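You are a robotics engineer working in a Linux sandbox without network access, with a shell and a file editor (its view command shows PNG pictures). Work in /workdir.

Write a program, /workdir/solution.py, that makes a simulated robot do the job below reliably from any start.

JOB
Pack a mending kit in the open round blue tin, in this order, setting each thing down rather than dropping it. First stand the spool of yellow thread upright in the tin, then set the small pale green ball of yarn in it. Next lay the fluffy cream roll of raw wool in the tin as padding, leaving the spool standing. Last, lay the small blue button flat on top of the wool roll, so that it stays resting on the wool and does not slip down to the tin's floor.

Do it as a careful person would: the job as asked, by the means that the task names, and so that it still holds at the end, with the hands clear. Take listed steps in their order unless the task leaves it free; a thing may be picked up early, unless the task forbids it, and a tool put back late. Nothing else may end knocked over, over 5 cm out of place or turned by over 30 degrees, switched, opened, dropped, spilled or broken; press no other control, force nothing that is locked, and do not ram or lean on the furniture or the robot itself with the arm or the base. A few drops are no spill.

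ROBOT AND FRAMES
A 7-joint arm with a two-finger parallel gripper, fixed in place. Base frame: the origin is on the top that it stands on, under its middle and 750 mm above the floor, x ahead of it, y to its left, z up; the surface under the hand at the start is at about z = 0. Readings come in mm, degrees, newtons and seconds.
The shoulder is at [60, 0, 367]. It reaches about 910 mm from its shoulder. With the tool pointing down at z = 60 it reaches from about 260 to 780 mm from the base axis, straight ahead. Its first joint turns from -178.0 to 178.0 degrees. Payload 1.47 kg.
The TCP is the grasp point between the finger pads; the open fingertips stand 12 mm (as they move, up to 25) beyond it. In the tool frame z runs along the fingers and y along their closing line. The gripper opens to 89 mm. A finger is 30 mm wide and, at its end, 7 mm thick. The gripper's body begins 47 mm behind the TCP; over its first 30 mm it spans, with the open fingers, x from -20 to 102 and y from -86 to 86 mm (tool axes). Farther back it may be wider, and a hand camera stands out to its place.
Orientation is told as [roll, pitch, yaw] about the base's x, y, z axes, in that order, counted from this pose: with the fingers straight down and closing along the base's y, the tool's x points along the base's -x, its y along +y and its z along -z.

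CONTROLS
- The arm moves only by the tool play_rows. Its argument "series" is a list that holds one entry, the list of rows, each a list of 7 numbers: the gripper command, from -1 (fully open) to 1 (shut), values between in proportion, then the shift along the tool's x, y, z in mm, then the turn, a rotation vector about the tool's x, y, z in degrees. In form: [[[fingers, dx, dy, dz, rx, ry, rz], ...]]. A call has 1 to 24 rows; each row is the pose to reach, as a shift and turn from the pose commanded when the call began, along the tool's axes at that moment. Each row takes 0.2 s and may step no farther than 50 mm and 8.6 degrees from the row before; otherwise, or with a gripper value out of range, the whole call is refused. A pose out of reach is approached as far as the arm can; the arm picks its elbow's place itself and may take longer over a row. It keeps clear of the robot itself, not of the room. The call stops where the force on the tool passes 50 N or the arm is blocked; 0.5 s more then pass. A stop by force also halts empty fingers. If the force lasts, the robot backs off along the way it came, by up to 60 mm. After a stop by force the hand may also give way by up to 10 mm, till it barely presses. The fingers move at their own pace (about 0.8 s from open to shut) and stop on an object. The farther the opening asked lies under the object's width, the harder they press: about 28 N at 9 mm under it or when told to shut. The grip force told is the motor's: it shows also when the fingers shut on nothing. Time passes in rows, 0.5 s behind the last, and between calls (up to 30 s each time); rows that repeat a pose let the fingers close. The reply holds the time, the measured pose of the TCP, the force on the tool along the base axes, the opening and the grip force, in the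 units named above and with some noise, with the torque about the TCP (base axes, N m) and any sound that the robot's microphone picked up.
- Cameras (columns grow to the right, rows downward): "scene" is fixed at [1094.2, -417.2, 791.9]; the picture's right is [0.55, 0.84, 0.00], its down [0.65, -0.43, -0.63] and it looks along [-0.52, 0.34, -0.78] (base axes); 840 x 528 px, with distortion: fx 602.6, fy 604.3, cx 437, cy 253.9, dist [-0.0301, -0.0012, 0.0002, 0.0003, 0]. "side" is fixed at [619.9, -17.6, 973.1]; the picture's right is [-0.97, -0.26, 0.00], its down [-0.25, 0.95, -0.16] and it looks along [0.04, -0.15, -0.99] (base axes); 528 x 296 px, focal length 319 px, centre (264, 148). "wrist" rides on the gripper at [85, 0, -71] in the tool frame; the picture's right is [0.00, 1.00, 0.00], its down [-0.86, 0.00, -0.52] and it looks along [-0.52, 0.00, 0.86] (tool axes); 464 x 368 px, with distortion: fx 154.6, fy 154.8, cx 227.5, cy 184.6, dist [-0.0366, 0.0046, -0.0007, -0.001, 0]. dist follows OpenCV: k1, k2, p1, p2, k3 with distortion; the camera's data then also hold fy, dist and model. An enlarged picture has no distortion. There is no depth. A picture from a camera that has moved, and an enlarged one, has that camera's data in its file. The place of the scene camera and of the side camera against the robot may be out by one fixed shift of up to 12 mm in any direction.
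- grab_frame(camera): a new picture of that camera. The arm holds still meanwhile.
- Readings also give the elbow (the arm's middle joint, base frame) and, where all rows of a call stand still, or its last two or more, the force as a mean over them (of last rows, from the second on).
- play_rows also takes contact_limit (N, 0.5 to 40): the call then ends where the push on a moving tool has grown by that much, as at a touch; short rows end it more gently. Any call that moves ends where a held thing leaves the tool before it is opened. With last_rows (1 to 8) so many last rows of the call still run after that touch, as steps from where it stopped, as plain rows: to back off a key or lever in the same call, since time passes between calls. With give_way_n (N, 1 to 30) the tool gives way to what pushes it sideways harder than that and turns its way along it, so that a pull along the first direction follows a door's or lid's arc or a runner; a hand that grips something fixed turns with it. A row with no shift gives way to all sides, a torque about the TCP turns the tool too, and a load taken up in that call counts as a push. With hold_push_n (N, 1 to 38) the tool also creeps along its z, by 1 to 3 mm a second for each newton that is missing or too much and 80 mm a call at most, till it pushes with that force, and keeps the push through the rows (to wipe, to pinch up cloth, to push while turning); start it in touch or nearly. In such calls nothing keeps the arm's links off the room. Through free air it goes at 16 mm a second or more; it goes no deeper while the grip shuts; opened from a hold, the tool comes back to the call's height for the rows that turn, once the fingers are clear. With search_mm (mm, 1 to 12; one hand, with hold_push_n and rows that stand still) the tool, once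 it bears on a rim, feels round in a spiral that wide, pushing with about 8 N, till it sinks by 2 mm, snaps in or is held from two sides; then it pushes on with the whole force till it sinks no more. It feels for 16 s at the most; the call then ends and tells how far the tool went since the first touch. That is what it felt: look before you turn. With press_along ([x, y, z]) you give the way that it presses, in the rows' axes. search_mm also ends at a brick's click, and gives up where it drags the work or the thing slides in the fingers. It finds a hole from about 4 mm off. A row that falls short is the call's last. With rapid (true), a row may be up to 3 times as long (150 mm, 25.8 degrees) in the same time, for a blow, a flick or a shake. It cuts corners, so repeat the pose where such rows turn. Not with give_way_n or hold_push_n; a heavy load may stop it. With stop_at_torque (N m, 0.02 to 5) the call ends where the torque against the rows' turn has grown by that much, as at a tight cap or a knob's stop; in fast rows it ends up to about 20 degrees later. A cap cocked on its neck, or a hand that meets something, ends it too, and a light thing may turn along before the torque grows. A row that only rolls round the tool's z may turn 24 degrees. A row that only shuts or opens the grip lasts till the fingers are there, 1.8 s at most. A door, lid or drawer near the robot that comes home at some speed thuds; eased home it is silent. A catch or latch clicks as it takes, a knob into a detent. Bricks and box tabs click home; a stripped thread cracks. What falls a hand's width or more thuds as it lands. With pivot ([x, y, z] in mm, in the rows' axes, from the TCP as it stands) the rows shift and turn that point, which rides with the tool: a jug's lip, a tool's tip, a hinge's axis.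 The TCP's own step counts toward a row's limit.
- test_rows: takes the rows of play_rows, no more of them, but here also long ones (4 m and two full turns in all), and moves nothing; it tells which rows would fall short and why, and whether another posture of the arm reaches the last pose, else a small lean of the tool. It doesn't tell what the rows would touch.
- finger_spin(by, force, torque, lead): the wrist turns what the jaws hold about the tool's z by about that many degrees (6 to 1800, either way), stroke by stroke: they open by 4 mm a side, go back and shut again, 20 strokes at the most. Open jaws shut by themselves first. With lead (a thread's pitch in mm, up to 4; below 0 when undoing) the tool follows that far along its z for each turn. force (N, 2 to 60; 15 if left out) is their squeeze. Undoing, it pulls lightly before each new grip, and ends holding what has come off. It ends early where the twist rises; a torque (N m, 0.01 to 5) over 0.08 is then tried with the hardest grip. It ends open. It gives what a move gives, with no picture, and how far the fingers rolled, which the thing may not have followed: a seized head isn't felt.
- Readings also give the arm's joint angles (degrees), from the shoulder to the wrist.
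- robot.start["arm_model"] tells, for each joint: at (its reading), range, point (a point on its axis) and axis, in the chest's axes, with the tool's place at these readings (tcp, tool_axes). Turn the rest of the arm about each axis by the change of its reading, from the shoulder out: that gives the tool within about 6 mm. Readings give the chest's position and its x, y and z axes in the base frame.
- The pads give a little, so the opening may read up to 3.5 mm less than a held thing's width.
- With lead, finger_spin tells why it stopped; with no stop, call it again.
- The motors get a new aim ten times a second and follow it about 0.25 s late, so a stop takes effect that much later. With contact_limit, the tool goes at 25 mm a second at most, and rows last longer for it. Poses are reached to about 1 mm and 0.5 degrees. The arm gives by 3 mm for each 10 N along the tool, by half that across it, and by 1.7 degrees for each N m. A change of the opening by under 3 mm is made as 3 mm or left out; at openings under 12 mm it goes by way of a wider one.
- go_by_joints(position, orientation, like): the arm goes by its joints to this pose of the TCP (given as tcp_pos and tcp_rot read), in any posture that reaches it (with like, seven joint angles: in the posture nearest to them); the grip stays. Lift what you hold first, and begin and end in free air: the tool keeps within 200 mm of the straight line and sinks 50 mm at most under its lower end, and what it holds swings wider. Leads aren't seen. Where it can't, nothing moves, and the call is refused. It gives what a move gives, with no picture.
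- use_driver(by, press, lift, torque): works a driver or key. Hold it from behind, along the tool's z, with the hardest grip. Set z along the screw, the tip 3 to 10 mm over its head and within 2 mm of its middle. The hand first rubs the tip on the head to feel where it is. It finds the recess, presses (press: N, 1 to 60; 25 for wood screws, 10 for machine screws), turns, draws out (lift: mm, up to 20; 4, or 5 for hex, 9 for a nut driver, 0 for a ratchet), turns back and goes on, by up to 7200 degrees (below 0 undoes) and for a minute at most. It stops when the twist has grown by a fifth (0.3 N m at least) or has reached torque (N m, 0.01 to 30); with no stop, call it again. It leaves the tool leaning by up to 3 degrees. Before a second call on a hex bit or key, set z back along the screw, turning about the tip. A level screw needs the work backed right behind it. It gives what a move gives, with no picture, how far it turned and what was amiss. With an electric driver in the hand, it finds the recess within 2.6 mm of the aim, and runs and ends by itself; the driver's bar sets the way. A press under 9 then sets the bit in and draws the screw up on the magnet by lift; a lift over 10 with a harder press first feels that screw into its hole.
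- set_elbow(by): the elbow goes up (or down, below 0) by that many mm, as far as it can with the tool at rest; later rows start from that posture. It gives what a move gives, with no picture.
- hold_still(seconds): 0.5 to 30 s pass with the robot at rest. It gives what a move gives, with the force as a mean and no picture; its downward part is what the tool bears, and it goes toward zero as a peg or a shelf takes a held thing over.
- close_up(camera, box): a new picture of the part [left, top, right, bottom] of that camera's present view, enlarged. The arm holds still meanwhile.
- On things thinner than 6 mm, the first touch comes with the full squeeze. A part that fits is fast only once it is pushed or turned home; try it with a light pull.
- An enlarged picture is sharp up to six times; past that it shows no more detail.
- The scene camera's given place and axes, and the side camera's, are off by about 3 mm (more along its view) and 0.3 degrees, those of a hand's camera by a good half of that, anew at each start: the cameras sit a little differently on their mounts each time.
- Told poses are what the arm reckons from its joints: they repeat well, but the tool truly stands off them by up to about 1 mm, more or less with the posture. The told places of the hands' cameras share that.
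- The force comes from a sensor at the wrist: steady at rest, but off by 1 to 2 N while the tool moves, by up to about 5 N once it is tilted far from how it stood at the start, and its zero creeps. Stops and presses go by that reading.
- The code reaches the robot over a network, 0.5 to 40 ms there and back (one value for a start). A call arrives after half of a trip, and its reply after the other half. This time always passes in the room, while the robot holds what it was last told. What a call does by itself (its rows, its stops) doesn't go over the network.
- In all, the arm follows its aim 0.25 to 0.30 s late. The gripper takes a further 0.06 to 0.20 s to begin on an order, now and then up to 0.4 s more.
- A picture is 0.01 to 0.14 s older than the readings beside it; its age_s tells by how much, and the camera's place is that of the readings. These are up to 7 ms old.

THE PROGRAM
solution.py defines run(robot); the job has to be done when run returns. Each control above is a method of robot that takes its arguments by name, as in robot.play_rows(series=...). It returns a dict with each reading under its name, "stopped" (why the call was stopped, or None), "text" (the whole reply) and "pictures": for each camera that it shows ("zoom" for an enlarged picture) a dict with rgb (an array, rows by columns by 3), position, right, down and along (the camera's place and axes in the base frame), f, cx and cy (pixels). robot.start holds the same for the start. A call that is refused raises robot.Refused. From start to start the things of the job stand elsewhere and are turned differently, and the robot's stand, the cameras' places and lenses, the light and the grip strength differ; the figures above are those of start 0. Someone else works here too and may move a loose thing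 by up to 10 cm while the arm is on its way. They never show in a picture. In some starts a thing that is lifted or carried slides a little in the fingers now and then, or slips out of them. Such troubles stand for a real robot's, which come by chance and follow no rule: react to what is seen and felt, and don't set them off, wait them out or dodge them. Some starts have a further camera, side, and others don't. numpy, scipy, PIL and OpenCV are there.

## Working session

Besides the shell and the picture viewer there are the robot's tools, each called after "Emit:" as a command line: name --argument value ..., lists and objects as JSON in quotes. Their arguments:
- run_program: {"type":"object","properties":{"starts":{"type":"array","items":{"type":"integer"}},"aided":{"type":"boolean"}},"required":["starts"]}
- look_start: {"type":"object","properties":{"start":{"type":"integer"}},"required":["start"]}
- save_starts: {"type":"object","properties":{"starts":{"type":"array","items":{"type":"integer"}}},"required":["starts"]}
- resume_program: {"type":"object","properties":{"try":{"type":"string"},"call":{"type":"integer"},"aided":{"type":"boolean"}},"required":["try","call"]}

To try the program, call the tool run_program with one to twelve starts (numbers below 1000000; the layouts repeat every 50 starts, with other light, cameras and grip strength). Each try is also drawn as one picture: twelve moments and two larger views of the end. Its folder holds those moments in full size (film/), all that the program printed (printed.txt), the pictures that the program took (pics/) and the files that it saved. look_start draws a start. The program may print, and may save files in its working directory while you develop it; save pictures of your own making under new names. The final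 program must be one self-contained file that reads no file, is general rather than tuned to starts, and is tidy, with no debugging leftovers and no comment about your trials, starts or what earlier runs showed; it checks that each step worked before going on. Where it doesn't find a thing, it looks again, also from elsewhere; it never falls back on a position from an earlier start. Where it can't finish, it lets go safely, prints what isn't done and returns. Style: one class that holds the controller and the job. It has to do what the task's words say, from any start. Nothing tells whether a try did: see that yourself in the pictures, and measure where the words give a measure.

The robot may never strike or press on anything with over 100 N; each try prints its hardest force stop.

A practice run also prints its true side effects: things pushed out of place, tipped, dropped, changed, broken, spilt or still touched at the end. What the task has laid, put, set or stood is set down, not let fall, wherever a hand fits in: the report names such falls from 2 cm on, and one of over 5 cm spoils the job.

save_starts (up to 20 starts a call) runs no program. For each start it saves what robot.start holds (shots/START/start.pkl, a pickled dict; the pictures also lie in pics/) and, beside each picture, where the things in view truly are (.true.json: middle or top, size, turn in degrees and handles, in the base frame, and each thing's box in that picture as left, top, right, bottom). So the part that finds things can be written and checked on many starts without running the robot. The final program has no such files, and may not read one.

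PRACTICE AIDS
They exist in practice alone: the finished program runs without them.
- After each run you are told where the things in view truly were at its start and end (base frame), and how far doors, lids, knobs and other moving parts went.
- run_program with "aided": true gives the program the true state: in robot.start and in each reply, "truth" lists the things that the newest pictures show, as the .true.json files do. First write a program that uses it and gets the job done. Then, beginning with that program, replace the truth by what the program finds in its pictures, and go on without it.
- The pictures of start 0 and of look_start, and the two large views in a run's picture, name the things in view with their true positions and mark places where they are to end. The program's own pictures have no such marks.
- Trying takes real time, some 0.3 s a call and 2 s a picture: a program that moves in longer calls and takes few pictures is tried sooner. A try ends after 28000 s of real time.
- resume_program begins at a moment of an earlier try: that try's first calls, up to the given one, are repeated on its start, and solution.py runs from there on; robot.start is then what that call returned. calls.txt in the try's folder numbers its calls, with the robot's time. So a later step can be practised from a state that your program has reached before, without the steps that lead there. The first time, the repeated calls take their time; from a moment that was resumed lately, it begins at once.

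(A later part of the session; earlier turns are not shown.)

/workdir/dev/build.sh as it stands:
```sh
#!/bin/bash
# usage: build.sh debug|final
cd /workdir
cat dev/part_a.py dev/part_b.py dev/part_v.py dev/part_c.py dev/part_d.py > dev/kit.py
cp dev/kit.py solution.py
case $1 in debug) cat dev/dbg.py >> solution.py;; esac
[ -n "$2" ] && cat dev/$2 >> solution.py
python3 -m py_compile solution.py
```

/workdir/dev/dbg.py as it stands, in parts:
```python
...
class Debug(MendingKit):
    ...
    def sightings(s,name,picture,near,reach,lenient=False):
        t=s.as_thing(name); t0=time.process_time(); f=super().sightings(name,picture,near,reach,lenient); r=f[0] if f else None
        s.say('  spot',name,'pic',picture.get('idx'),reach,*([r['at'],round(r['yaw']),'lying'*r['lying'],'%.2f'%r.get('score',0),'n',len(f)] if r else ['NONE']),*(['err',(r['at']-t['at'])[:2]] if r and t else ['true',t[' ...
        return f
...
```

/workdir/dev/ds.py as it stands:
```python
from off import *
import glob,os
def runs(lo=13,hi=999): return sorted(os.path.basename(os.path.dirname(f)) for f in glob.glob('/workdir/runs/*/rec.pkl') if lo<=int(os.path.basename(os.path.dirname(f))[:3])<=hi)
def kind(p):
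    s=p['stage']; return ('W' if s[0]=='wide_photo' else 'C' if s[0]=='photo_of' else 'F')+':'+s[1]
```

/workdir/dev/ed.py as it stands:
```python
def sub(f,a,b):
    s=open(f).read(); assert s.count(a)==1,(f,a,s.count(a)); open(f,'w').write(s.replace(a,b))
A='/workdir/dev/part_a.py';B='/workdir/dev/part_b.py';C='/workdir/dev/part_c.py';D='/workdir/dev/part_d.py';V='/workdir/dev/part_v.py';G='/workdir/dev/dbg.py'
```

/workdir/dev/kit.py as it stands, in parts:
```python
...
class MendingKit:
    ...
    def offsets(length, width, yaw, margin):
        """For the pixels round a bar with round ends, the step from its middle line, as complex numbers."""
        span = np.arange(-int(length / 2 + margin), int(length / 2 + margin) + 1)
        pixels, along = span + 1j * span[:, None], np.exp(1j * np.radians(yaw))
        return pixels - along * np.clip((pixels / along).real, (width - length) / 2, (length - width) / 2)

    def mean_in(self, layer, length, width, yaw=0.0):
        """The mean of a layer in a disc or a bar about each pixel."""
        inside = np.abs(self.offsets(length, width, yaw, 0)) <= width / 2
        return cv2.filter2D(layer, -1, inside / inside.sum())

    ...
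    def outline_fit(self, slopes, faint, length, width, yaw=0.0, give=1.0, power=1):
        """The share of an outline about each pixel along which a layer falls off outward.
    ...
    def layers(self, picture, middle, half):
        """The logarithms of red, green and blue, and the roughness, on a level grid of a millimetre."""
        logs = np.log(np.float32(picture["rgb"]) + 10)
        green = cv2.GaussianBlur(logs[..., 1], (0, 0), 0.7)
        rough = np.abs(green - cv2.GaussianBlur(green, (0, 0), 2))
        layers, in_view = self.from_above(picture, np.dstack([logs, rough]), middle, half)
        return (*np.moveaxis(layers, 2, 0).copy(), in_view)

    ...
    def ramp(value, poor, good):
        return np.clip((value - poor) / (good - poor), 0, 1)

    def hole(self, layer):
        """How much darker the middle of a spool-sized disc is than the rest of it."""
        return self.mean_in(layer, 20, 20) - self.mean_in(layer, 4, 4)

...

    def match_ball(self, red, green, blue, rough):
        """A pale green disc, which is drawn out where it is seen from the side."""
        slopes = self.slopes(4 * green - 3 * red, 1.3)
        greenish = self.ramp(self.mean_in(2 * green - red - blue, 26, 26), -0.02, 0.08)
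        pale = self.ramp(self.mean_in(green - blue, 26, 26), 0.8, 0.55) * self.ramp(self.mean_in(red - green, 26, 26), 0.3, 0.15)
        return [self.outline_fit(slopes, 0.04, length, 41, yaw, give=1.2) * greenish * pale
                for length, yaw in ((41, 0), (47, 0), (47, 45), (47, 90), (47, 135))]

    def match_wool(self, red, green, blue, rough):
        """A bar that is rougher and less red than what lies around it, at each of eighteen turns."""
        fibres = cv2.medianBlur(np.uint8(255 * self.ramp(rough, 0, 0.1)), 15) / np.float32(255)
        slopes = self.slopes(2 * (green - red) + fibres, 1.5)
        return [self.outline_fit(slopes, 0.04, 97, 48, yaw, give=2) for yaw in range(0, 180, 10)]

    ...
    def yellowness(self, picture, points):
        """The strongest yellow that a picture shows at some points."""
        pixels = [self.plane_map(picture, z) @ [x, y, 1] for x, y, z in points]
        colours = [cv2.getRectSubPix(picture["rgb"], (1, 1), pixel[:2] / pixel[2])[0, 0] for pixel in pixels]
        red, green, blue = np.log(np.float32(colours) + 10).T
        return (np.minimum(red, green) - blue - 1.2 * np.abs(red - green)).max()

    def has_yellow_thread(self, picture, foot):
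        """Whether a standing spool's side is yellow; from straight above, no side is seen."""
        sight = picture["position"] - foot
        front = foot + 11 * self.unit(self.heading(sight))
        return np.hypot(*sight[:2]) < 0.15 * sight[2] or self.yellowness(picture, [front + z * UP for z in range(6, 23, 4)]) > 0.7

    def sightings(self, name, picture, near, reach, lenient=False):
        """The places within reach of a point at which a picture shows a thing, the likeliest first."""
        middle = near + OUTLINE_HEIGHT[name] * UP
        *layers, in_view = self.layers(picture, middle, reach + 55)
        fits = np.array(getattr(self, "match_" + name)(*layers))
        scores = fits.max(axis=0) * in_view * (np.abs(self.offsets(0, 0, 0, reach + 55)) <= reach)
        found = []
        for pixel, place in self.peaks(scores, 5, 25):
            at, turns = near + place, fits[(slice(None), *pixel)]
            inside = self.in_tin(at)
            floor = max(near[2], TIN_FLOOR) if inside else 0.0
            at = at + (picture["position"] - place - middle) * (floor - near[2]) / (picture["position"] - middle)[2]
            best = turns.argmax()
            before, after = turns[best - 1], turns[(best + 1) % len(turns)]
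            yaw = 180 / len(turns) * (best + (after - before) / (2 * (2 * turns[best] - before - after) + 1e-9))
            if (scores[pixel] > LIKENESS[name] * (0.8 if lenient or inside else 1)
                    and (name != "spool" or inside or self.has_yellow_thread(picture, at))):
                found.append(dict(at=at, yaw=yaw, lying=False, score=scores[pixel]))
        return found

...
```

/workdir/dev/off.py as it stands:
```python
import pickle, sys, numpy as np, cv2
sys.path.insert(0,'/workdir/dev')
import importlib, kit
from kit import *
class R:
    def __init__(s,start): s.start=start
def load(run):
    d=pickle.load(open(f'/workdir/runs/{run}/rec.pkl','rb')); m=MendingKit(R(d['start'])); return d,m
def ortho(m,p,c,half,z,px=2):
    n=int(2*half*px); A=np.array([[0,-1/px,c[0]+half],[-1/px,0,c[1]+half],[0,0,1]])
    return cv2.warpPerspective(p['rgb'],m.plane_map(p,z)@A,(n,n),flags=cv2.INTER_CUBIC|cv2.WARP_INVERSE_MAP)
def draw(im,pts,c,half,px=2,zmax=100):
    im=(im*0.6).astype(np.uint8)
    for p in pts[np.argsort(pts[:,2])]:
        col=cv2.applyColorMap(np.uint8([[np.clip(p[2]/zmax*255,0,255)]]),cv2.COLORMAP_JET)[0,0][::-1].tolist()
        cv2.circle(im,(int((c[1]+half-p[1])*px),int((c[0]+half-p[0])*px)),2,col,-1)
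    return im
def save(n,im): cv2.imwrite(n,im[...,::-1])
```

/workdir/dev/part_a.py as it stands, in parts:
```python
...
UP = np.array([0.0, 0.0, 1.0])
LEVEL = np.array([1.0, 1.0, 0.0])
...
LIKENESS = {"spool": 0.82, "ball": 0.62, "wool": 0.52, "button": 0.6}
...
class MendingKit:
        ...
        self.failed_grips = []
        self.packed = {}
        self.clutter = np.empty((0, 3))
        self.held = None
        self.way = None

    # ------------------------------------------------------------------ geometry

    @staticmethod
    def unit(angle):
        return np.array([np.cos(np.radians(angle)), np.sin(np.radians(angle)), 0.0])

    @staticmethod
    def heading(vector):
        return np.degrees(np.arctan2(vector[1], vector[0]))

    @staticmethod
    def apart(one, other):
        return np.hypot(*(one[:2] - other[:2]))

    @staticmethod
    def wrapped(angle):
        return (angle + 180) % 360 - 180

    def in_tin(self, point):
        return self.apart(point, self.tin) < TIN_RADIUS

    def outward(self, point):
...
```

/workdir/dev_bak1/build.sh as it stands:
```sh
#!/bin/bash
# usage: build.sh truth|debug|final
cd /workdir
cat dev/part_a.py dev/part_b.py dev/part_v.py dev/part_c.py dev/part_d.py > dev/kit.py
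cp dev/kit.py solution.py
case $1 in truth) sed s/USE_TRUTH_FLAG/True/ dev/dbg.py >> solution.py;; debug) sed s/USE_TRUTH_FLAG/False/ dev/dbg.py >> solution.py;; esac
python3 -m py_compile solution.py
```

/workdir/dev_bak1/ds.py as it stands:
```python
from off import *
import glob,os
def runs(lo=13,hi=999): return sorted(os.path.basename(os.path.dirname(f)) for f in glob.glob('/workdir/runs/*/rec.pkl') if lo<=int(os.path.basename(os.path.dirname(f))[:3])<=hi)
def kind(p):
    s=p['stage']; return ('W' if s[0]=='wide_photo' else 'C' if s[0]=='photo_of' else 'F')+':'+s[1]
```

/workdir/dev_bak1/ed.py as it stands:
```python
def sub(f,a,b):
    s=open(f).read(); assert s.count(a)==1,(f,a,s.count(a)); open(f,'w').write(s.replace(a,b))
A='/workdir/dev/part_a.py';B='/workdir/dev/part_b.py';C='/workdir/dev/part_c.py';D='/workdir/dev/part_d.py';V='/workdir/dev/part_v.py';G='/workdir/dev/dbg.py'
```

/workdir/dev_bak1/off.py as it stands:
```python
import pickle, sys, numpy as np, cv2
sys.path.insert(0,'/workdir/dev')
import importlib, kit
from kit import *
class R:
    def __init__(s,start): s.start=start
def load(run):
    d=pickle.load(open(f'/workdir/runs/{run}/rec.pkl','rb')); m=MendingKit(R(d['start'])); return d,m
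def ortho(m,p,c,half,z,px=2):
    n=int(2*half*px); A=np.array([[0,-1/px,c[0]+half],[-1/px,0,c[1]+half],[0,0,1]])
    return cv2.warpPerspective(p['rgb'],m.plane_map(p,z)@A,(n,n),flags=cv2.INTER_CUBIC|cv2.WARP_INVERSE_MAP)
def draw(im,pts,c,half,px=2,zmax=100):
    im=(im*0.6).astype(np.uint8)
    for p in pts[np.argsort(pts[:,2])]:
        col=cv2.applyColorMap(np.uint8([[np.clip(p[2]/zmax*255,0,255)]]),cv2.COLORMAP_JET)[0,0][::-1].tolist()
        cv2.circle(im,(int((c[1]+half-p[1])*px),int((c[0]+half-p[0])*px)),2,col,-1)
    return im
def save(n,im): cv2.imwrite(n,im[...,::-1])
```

View /workdir/dev/m1.png

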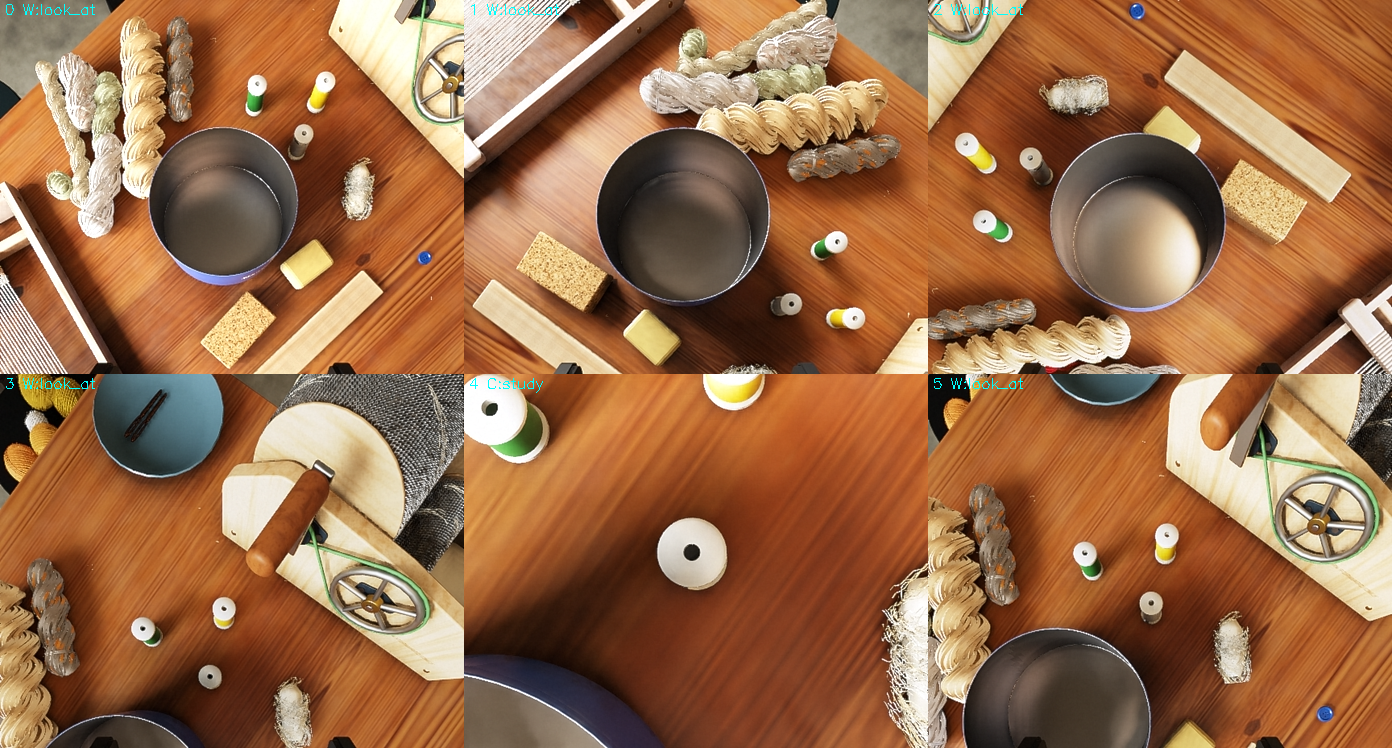

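```bash
cd /workdir/dev; cat > x3.py <<'E'
from ds import *
np.set_printoptions(precision=2,suppress=True,linewidth=200)
for r in runs():
    d,m=load(r); p=d['pics'][0]; T=p['truth']; o=[]
    if not all(k in T for k in ('ball','wool','spool')): continue
    def col(c,rad):
        R_,G_,B_,_,_=m.layers(p,np.array(c,float),30); k=np.abs(m.offsets(0,0,0,30))<=rad
        return np.array([(2*G_-R_-B_)[k].mean(),(R_-B_)[k].mean(),G_[k].mean()])
    b=col(T['ball']['centre'],13); w=col(np.array(T['wool']['centre'])+8*UP,14); s=col(np.array(T['spool']['centre'])+21*UP,11)
    L=np.log(np.float32(cv2.blur(p['rgb'],(3,3)))+10); g=2*L[...,1]-L[...,0]-L[...,2]; y=L[...,0]-L[...,2]
    k=(np.abs(y)<0.35)&(L[...,1]>4.8)
    k2=(L[...,0]-L[...,1]>0.3)
    print(r,'ball',b,'wool',w,'spool',s,'pale',np.array([np.median(g[k]),np.median(y[k]),np.median((g-0.25*y)[k])]),'| %.2f %.2f'%(b[0]-.25*b[1]-np.median((g-0.25*y)[k]),w[0]-.25*w[1]-np.median((g-0.25*y)[k])))
E
python3 x3.py
```

```text
013_start0 ball [0.21 0.37 5.3 ] wool [0.06 0.34 5.23] spool [0.04 0.32 5.26] pale [ 0.05  0.24 -0.01] | 0.13 -0.02
013_start13 ball [0.11 0.19 5.37] wool [0.03 0.16 5.35] spool [0.   0.09 5.44] pale [ 0.03  0.19 -0.  ] | 0.07 -0.00
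013_start15 ball [0.25 0.29 5.26] wool [0.12 0.23 5.21] spool [0.06 0.13 5.35] pale [0.09 0.23 0.04] | 0.15 0.02
013_start20 ball [0.23 0.35 5.16] wool [0.06 0.31 5.06] spool [0.02 0.24 5.23] pale [ 0.02  0.24 -0.02] | 0.17 0.01
013_start25 ball [0.24 0.39 5.25] wool [0.07 0.21 5.34] spool [0.04 0.2  5.36] pale [ 0.05  0.25 -0.  ] | 0.15 0.02
013_start4 ball [0.19 0.37 5.21] wool [0.04 0.29 5.21] spool [0.01 0.23 5.3 ] pale [ 0.05  0.28 -0.02] | 0.11 -0.01
013_start6 ball [0.2  0.33 5.24] wool [0.05 0.24 5.25] spool [0.02 0.13 5.36] pale [ 0.02  0.25 -0.02] | 0.14 0.02
013_start8 ball [0.23 0.31 5.2 ] wool [0.07 0.2  5.24] spool [0.04 0.14 5.33] pale [0.08 0.19 0.04] | 0.11 -0.02
014_start0 ball [0.21 0.36 5.29] wool [0.06 0.32 5.25] spool [0.04 0.31 5.27] pale [ 0.05  0.24 -0.01] | 0.12 -0.01
014_start13 ball [0.11 0.19 5.37] wool [0.03 0.15 5.35] spool [0.   0.09 5.44] pale [ 0.03  0.19 -0.  ] | 0.07 -0.00
014_start27 ball [0.2  0.25 5.26] wool [0.05 0.17 5.25] spool [0.01 0.19 5.27] pale [0.05 0.2  0.01] | 0.13 -0.01
014_start33 ball [0.22 0.27 5.18] wool [0.05 0.16 5.22] spool [0.03 0.12 5.32] pale [0.05 0.21 0.01] | 0.14 0.00
014_start36 ball [0.2  0.3  5.27] wool [0.07 0.21 5.27] spool [0.03 0.11 5.36] pale [0.07 0.26 0.02] | 0.10 0.00
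014_start6 ball [0.2  0.33 5.23] wool [0.05 0.23 5.24] spool [0.01 0.12 5.36] pale [ 0.02  0.25 -0.02] | 0.14 0.02
015_start0 ball [0.2  0.36 5.31] wool [0.06 0.32 5.26] spool [0.04 0.32 5.29] pale [ 0.05  0.24 -0.01] | 0.12 -0.01
015_start10 ball [0.26 0.38 5.06] wool [0.1  0.31 5.05] spool [0.07 0.18 5.22] pale [0.1  0.28 0.03] | 0.14 -0.00
015_start14 ball [0.19 0.33 5.18] wool [0.04 0.29 5.12] spool [-0.    0.15  5.38] pale [ 0.03  0.19 -0.01] | 0.12 -0.02
015_start23 ball [0.29 0.39 5.43] wool [0.15 0.3  5.41] spool [0.11 0.19 5.51] pale [0.09 0.27 0.03] | 0.16 0.04
015_start31 ball [0.14 0.3  5.37] wool [0.02 0.25 5.34] spool [-0.01  0.27  5.34] pale [-0.01  0.27 -0.06] | 0.12 0.02
015_start36 ball [0.2  0.3  5.27] wool [0.07 0.21 5.27] spool [0.03 0.11 5.36] pale [0.07 0.26 0.02] | 0.10 0.00
015_start37 ball [0.23 0.35 5.12] wool [0.06 0.24 5.16] spool [0.03 0.17 5.29] pale [0.05 0.2  0.01] | 0.13 -0.01
015_start39 ball [0.17 0.22 5.18] wool [0.04 0.25 4.95] spool [0.   0.07 5.4 ] pale [ 0.04  0.21 -0.  ] | 0.12 -0.02
016_start1 ball [0.15 0.18 5.41] wool [0.06 0.15 5.37] spool [0.01 0.03 5.54] pale [0.08 0.18 0.03] | 0.07 -0.02
016_start2 ball [0.24 0.23 5.13] wool [0.08 0.17 5.11] spool [0.04 0.07 5.31] pale [0.07 0.19 0.03] | 0.15 0.01
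016_start3 ball [0.19 0.25 5.21] wool [0.06 0.14 5.23] spool [0.02 0.11 5.28] pale [ 0.04  0.19 -0.  ] | 0.13 0.02
016_start5 ball [0.28 0.4  5.16] wool [0.12 0.32 5.14] spool [0.06 0.17 5.31] pale [0.05 0.24 0.  ] | 0.18 0.04
```

```bash
cd /workdir && python3 - <<'E'
import sys; sys.path.insert(0,'dev')
from ed import *
sub(V,'''        greenish = self.ramp(self.mean_in(2 * green - red - blue, 26, 26), -0.02, 0.08)
''','''        greenish = self.ramp(self.mean_in(self.greenness(red, green, blue), 26, 26) - self.colour_cast(), 0.0, 0.07)
''')
sub(V,'''    def hole(self, layer):''','''    @staticmethod
    def greenness(red, green, blue):
        """A measure that is about the same for white, cream and straw."""
        return 2 * green - 1.25 * red - 0.75 * blue

    def colour_cast(self):
        """The greenness that the hand camera gives to pale things in general."""
        red, green, blue = np.log(np.float32(cv2.blur(self.overview["rgb"], (3, 3))) + 10).T
        pale = (np.abs(red - blue) < 0.35) & (green > np.median(green))
        return np.median(self.greenness(red, green, blue)[pale]) if pale.any() else 0.0

    def hole(self, layer):''')
sub(V,'''        """Whether a standing spool's side is yellow; from straight above, no side is seen."""
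        sight = picture["position"] - foot
        front = foot + 11 * self.unit(self.heading(sight))
        return np.hypot(*sight[:2]) < 0.15 * sight[2] or self.yellowness(picture, [front + z * UP for z in range(6, 23, 4)]) > 0.7
''','''        """Whether a picture shows yellow on a standing spool's side."""
        front = foot + 11 * self.unit(self.heading(picture["position"] - foot))
        return self.yellowness(picture, [front + z * UP for z in range(6, 23, 4)]) > 0.7
''')
sub(V,'''                    and (name != "spool" or inside or self.has_yellow_thread(picture, at))):''','''                    and (name != "spool" or inside or reach <= 10 or self.has_yellow_thread(picture, at))):''')
E
dev/build.sh debug; cd dev; cat > x4.py <<'E'
from ds import *
import collections
cv2.setNumThreads(1)
kit.LIKENESS['ball']=0.3
for r in runs()[int(sys.argv[1])::2]:
    d,m=load(r); m.overview=d['pics'][0]; o=[]; 
    for p in d['pics']:
        if 'ball' not in p['truth'] or p['held']: continue
        if not(p['idx']==0 or p['stage'][1] in('study','inspect','look_at') ): continue
        m.tin=np.array(p['truth']['tin']['centre'])*LEVEL; t=np.array(p['truth']['ball']['centre'])
        wide=p['stage'][0]=='wide_photo'
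        if wide and p['idx'] and p['item']!='ball': continue
        c=p['position']*LEVEL-p['down']*LEVEL*(130 if wide else 110)
        f=m.sightings('ball',p,c,(400 if p['idx']==0 else 250) if wide else 110)
        for x in f: o.append(('O' if p['idx']==0 else 'W' if wide else 'C',m.apart(x['at'],t)<12,x['score'],x['at']-m.tin,p['idx']))
    s=''
    for k in 'OWC':
        tr=[x[2] for x in o if x[0]==k and x[1]]; fa=sorted([x for x in o if x[0]==k and not x[1]],key=lambda x:-x[2])
        s+=' %s %.2f/%.2f %s'%(k,max(tr) if k=='W' and tr else min(tr,default=0),fa[0][2] if fa else 0,np.round(fa[0][3][:2]).astype(int).tolist() if fa else '')
    print(r,s)
E
time (python3 x4.py 0 > o1.txt & python3 x4.py 1 >o2.txt; wait); cat o1.txt o2.txt
```

```text
013_start0  O 0.60/0.57 [206, 189] W 0.74/0.57 [-79, -120] C 0.69/0.51 [204, -163]
013_start15  O 0.63/0.55 [29, -139] W 0.73/0.55 [29, -141] C 0.67/0.45 [237, 41]
013_start25  O 0.59/0.57 [239, 60] W 0.83/0.57 [16, 276] C 0.76/0.53 [14, 10]
013_start6  O 0.59/0.56 [261, 66] W 0.77/0.55 [32, -140] C 0.75/0.49 [166, 111]
014_start0  O 0.60/0.58 [206, 188] W 0.00/0.00  C 0.00/0.54 [237, -153]
014_start27  O 0.58/0.57 [206, 63] W 0.80/0.56 [16, 275] C 0.74/0.57 [197, 59]
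014_start36  O 0.62/0.54 [69, -142] W 0.73/0.55 [69, -144] C 0.74/0.51 [265, 29]
015_start0  O 0.59/0.55 [-78, -118] W 0.74/0.57 [-79, -119] C 0.69/0.50 [204, -163]
015_start14  O 0.56/0.56 [222, 65] W 0.69/0.62 [18, 279] C 0.72/0.57 [210, 59]
015_start31  O 0.60/0.53 [29, -139] W 0.80/0.57 [30, -139] C 0.75/0.47 [243, 37]
015_start37  O 0.57/0.56 [29, -138] W 0.82/0.58 [29, -139] C 0.74/0.44 [39, 26]
016_start1  O 0.59/0.55 [33, -138] W 0.00/0.00  C 0.00/0.44 [167, 110]
016_start3  O 0.59/0.55 [30, -139] W 0.00/0.00  C 0.00/0.48 [172, 115]
013_start13  O 0.58/0.63 [211, 68] W 0.82/0.60 [16, 278] C 0.76/0.54 [199, 61]
013_start20  O 0.62/0.56 [180, 117] W 0.77/0.55 [-49, 126] C 0.73/0.49 [163, 113]
013_start4  O 0.61/0.55 [13, 280] W 0.73/0.58 [30, -141] C 0.66/0.54 [166, 108]
013_start8  O 0.60/0.55 [248, 38] W 0.78/0.61 [17, 277] C 0.73/0.52 [240, 28]
014_start13  O 0.58/0.63 [211, 68] W 0.76/0.59 [16, 277] C 0.66/0.54 [199, 61]
014_start33  O 0.60/0.59 [182, 119] W 0.78/0.56 [30, -138] C 0.75/0.49 [253, 31]
014_start6  O 0.61/0.56 [31, -138] W 0.82/0.57 [17, 276] C 0.75/0.48 [166, 111]
015_start10  O 0.61/0.53 [14, 283] W 0.70/0.56 [31, -141] C 0.69/0.45 [31, -138]
015_start23  O 0.62/0.54 [184, 113] W 0.79/0.62 [-47, 126] C 0.77/0.53 [242, -79]
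015_start36  O 0.62/0.54 [69, -142] W 0.77/0.54 [70, -143] C 0.76/0.53 [69, -143]
015_start39  O 0.59/0.56 [31, -139] W 0.81/0.59 [31, -139] C 0.75/0.55 [66, -139]
016_start2  O 0.61/0.58 [213, 67] W 0.74/0.58 [170, 114] C 0.71/0.58 [200, 60]
016_start5  O 0.58/0.57 [238, 66] W 0.00/0.58 [352, 41] C 0.00/0.56 [231, -15]
real	2m15.992s
user	3m51.479s
sys	0m10.202s
```

```bash
cd /workdir && python3 - <<'E'
import sys; sys.path.insert(0,'dev')
from ed import *
s=open(V).read()
i=s.index("        greenish = self.ramp("); j=s.index("    def match_wool")
s=s[:i]+'''        red, green, blue = (cv2.blur(layer, (3, 3)) for layer in (red, green, blue))
        coloured = (self.ramp(self.greenness(red, green, blue) - self.colour_cast(), -0.01, 0.05)
                    * self.ramp(green - blue, 0.75, 0.55) * self.ramp(red - green, 0.25, 0.15))
        filled = self.ramp(self.mean_in(coloured, 32, 32), 0.3, 0.8) * self.ramp(self.mean_in(rough, 26, 26), 0.004, 0.014)
        return [self.outline_fit(slopes, 0.04, length, 41, yaw, give=1.2) * filled
                for length, yaw in ((41, 0), (47, 0), (47, 45), (47, 90), (47, 135))]

'''+s[j:]
open(V,'w').write(s)
E
dev/build.sh debug; cd dev; time (python3 x4.py 0 > o1.txt & python3 x4.py 1 >o2.txt; wait); cat o1.txt o2.txt
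```

```text
013_start0  O 0.60/0.57 [206, 189] W 0.74/0.54 [59, 139] C 0.69/0.33 [92, -402]
013_start15  O 0.63/0.59 [-56, 140] W 0.73/0.56 [-48, 125] C 0.67/0.50 [178, -87]
013_start25  O 0.59/0.54 [11, 281] W 0.83/0.57 [16, 276] C 0.76/0.56 [11, 8]
013_start6  O 0.59/0.59 [-55, 141] W 0.77/0.60 [-47, 126] C 0.75/0.53 [173, -155]
014_start0  O 0.60/0.58 [206, 188] W 0.00/0.00  C 0.00/0.49 [309, -187]
014_start27  O 0.58/0.55 [28, -137] W 0.80/0.56 [16, 275] C 0.74/0.00 
014_start36  O 0.62/0.53 [17, 283] W 0.73/0.55 [238, -50] C 0.74/0.00 
015_start0  O 0.59/0.54 [206, 188] W 0.74/0.55 [59, 139] C 0.69/0.34 [12, 1]
015_start14  O 0.56/0.56 [28, -140] W 0.69/0.62 [18, 279] C 0.72/0.00 
015_start31  O 0.60/0.57 [-54, 137] W 0.80/0.61 [-48, 126] C 0.75/0.51 [269, -252]
015_start37  O 0.57/0.56 [29, -138] W 0.82/0.57 [13, 278] C 0.74/0.00 
016_start1  O 0.59/0.53 [31, -138] W 0.00/0.00  C 0.00/0.00 
016_start3  O 0.59/0.58 [-56, 139] W 0.00/0.00  C 0.00/0.00 
013_start13  O 0.58/0.52 [30, -136] W 0.82/0.60 [16, 278] C 0.76/0.00 
013_start20  O 0.62/0.54 [28, -139] W 0.77/0.57 [-50, 125] C 0.73/0.63 [233, -73]
013_start4  O 0.61/0.55 [13, 280] W 0.73/0.51 [19, 276] C 0.66/0.45 [354, -30]
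013_start8  O 0.60/0.55 [29, -139] W 0.78/0.61 [17, 277] C 0.73/0.37 [25, -136]
014_start13  O 0.58/0.52 [30, -136] W 0.76/0.59 [16, 277] C 0.66/0.00 
014_start33  O 0.60/0.56 [29, -137] W 0.78/0.58 [-49, 127] C 0.75/0.00 
014_start6  O 0.61/0.59 [-55, 141] W 0.82/0.61 [-48, 126] C 0.75/0.55 [172, -144]
015_start10  O 0.61/0.53 [14, 283] W 0.70/0.55 [17, 275] C 0.69/0.00 
015_start23  O 0.62/0.67 [238, -80] W 0.79/0.63 [237, -80] C 0.77/0.62 [242, -79]
015_start36  O 0.62/0.53 [17, 283] W 0.77/0.49 [18, 279] C 0.76/0.32 [29, -137]
015_start39  O 0.59/0.56 [30, -138] W 0.81/0.52 [17, 280] C 0.75/0.34 [73, -140]
016_start2  O 0.61/0.55 [30, -138] W 0.74/0.55 [67, -137] C 0.71/0.43 [263, -59]
016_start5  O 0.58/0.64 [234, -7] W 0.00/0.68 [233, -9] C 0.00/0.66 [233, -9]
real	2m3.211s
user	3m32.024s
sys	0m7.772s
```

```bash
cd /workdir && python3 - <<'E'
import sys; sys.path.insert(0,'dev')
from ed import *
s=open(V).read()
i=s.index("    def match_ball"); j=s.index("    def match_wool")
s=s[:i]+'''    def match_ball(self, red, green, blue, rough):
        """A pale disc that is greener than anything around it, and drawn out where it is seen from the side."""
        greenness = 2 * green - 1.25 * red - 0.75 * blue
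        ring = np.uint8(np.abs(np.abs(self.offsets(0, 0, 0, 31)) - 30) < 1)
        apart = self.mean_in(greenness, 26, 26) - cv2.dilate(self.mean_in(greenness, 10, 10), ring)
        pale = self.ramp(self.mean_in(np.abs(green - blue) + 2 * np.abs(red - green), 30, 30), 1.0, 0.7)
        slopes = self.slopes(4 * green - 3 * red, 1.3)
        self.dbg=dict(apart=apart,pale=self.mean_in(np.abs(green - blue) + 2 * np.abs(red - green), 30, 30),rough=self.mean_in(rough,26,26),hole=self.hole(blue))
        return [self.outline_fit(slopes, 0.04, length, 41, yaw, give=1.2) * pale * self.ramp(apart, -0.08, 0.05)
                for length, yaw in ((41, 0), (47, 0), (47, 45), (47, 90), (47, 135))]

'''+s[j:]
i=s.index("    @staticmethod\n    def greenness"); j=s.index("    def hole(")
s=s[:i]+s[j:]
s=s.replace("score=scores[pixel]))","score=scores[pixel],dbg={k:v[pixel] for k,v in getattr(self,'dbg',{}).items() if name=='ball'}))")
open(V,'w').write(s)
E
dev/build.sh debug; cd dev; python3 - <<'E'
s=open('x4.py').read()
s=s.replace("p['idx']))","p['idx'],np.array(list(x['dbg'].values()))))").replace("    s=''\n","    s=''; ALL+=o\n").replace("for r in runs","ALL=[]\nfor r in runs")
s+='''
np.set_printoptions(precision=2,suppress=True,linewidth=200)
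for k in 'OWC':
    v=np.array([x[5] for x in ALL if x[0]==k and x[1]]); print(k,'true',v.min(0),v.max(0))
    for x in sorted([x for x in ALL if x[0]==k and not x[1]],key=lambda x:-x[2])[:3]: print('   %.2f'%x[2],np.round(x[3][:2]),x[5])
'''
open('x4.py','w').write(s)
E
time (python3 x4.py 0 > o1.txt & python3 x4.py 1 >o2.txt; wait); cat o1.txt o2.txt
```

```text
013_start0  O 0.60/0.42 [135, -123] W 0.74/0.43 [138, -123] C 0.69/0.49 [205, -163]
013_start15  O 0.63/0.49 [184, 9] W 0.73/0.49 [187, 9] C 0.67/0.45 [237, 41]
013_start25  O 0.59/0.54 [184, 12] W 0.83/0.54 [187, 12] C 0.76/0.52 [166, 110]
013_start6  O 0.59/0.53 [187, 12] W 0.77/0.53 [189, 12] C 0.75/0.49 [167, 8]
014_start0  O 0.60/0.39 [136, -121] W 0.00/0.00  C 0.00/0.54 [238, -153]
014_start27  O 0.58/0.40 [200, -176] W 0.80/0.51 [183, 10] C 0.74/0.57 [197, 59]
014_start36  O 0.62/0.42 [188, 10] W 0.73/0.48 [189, 10] C 0.74/0.51 [265, 29]
015_start0  O 0.59/0.41 [136, -120] W 0.74/0.46 [138, -123] C 0.69/0.48 [205, -163]
015_start14  O 0.56/0.55 [182, 10] W 0.69/0.53 [186, 11] C 0.72/0.59 [210, 62]
015_start31  O 0.60/0.56 [184, 9] W 0.80/0.54 [187, 9] C 0.75/0.45 [244, 36]
015_start37  O 0.57/0.56 [185, 12] W 0.82/0.53 [187, 11] C 0.74/0.53 [168, 9]
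016_start1  O 0.59/0.54 [191, 13] W 0.00/0.00  C 0.00/0.45 [167, 111]
016_start3  O 0.59/0.50 [184, 12] W 0.00/0.00  C 0.00/0.48 [167, 113]
O true [ 0.06  0.23  0.02 -0.21] [ 0.11  0.47  0.07 -0.07]
   0.56 [184.   9.] [0.06 0.43 0.1  0.03]
   0.56 [185.  12.] [0.09 0.47 0.12 0.12]
   0.55 [182.  10.] [0.07 0.6  0.12 0.07]
W true [ 0.05  0.22  0.02 -0.12] [0.21 0.49 0.07 0.05]
   0.54 [187.  12.] [ 0.08  0.46  0.09 -0.03]
   0.54 [187.   9.] [ 0.05  0.42  0.07 -0.02]
   0.53 [187.  11.] [0.15 0.48 0.1  0.  ]
C true [ 0.07  0.26  0.02 -0.16] [0.2  0.5  0.09 0.07]
   0.59 [210.  62.] [ 0.25  0.58  0.05 -0.29]
   0.57 [197.  59.] [ 0.31  0.55  0.04 -0.25]
   0.54 [ 238. -153.] [ 0.18  0.69  0.04 -0.3 ]
013_start13  O 0.58/0.38 [188, 10] W 0.82/0.46 [189, 11] C 0.76/0.56 [200, 64]
013_start20  O 0.62/0.56 [184, 11] W 0.77/0.52 [186, 11] C 0.73/0.57 [167, 9]
013_start4  O 0.61/0.48 [184, 9] W 0.73/0.50 [188, 10] C 0.66/0.54 [166, 108]
013_start8  O 0.60/0.55 [184, 12] W 0.78/0.51 [186, 12] C 0.73/0.52 [235, 36]
014_start13  O 0.58/0.39 [187, 10] W 0.76/0.51 [190, 13] C 0.66/0.56 [200, 64]
014_start33  O 0.60/0.60 [187, 14] W 0.78/0.62 [190, 13] C 0.75/0.57 [169, 10]
014_start6  O 0.61/0.55 [187, 12] W 0.82/0.50 [189, 12] C 0.75/0.48 [166, 111]
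015_start10  O 0.61/0.47 [187, 11] W 0.70/0.52 [190, 11] C 0.69/0.40 [254, 46]
015_start23  O 0.62/0.39 [238, -80] W 0.79/0.43 [190, 12] C 0.77/0.49 [175, 108]
015_start36  O 0.62/0.42 [188, 10] W 0.77/0.42 [190, 10] C 0.76/0.51 [265, 29]
015_start39  O 0.59/0.61 [187, 11] W 0.81/0.58 [190, 11] C 0.75/0.50 [171, 109]
016_start2  O 0.61/0.37 [227, -59] W 0.74/0.63 [172, 10] C 0.71/0.58 [200, 60]
016_start5  O 0.58/0.57 [186, 14] W 0.00/0.67 [170, 9] C 0.00/0.53 [168, 110]
O true [ 0.06  0.24  0.02 -0.22] [ 0.11  0.48  0.07 -0.05]
   0.61 [187.  11.] [ 0.05  0.3   0.13 -0.05]
   0.60 [187.  14.] [0.09 0.36 0.12 0.25]
   0.57 [186.  14.] [0.05 0.42 0.12 0.04]
W true [ 0.05  0.16  0.02 -0.14] [0.2  0.52 0.09 0.07]
   0.67 [170.   9.] [0.32 0.44 0.1  0.32]
   0.64 [169.   9.] [0.32 0.46 0.11 0.11]
   0.64 [169.   9.] [0.31 0.42 0.1  0.35]
C true [ 0.06  0.21  0.02 -0.15] [0.19 0.54 0.1  0.09]
   0.58 [200.  60.] [ 0.28  0.46  0.05 -0.23]
   0.57 [250.  16.] [ 0.32  0.53  0.05 -0.26]
   0.57 [167.   9.] [ 0.33  0.48  0.04 -0.15]
real	2m34.295s
user	4m23.277s
sys	0m11.706s
```

```bash
cd /workdir && python3 - <<'E'
import sys; sys.path.insert(0,'dev')
from ed import *
sub(V,"pale = self.ramp(self.mean_in(np.abs(green - blue) + 2 * np.abs(red - green), 30, 30), 1.0, 0.7)","pale = self.mean_in(self.ramp(np.abs(green - blue) + 2 * np.abs(red - green), 1.0, 0.7), 36, 36)")
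sub(V,"pale=self.mean_in(np.abs(green - blue) + 2 * np.abs(red - green), 30, 30),","pale=pale,")
sub(V,"give=1.2) * pale * self.ramp(apart","give=1.2) * self.ramp(pale, 0.5, 0.9) * self.ramp(apart")
E
dev/build.sh debug; cd dev; time (python3 x4.py 0 > o1.txt & python3 x4.py 1 >o2.txt; wait); tail -n 12 o1.txt o2.txt
```

```text
==> o1.txt <==
O true [ 0.06  0.93  0.02 -0.21] [ 0.11  1.    0.07 -0.07]
   0.47 [184.  12.] [0.07 0.88 0.1  0.05]
   0.46 [229. -48.] [ 0.01  0.95  0.06 -0.08]
   0.46 [215. -98.] [ 0.01  0.9   0.05 -0.1 ]
W true [ 0.05  0.96  0.02 -0.12] [0.21 1.   0.07 0.05]
   0.46 [189.  12.] [0.08 0.85 0.09 0.02]
   0.41 [188.   9.] [0.06 0.82 0.07 0.08]
   0.40 [213. -92.] [ 0.    1.    0.03 -0.07]
C true [ 0.07  0.95  0.02 -0.16] [0.2  1.   0.09 0.07]
   0.39 [ 172. -156.] [ 0.    0.99  0.03 -0.03]
   0.39 [177. -87.] [-0.    0.98  0.05 -0.1 ]
   0.38 [ 272. -225.] [ 0.    0.94  0.03 -0.05]

==> o2.txt <==
O true [ 0.06  0.96  0.02 -0.22] [ 0.11  1.    0.07 -0.05]
   0.58 [187.  11.] [0.06 0.89 0.13 0.04]
   0.54 [187.  14.] [0.09 0.86 0.12 0.25]
   0.47 [184.  11.] [0.09 0.84 0.13 0.26]
W true [ 0.05  0.96  0.02 -0.14] [0.2  1.   0.09 0.07]
   0.61 [172.  10.] [ 0.31  0.89  0.13 -0.16]
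   0.59 [170.   9.] [0.31 0.87 0.1  0.35]
   0.59 [170.  10.] [0.32 0.85 0.1  0.32]
C true [ 0.06  0.95  0.02 -0.15] [0.19 1.   0.1  0.09]
   0.48 [168.   9.] [ 0.34  0.85  0.04 -0.14]
   0.48 [170.  11.] [ 0.33  0.84  0.03 -0.11]
   0.47 [167.   9.] [ 0.34  0.84  0.04 -0.13]
real	2m21.499s
user	4m2.608s
sys	0m6.884s
```

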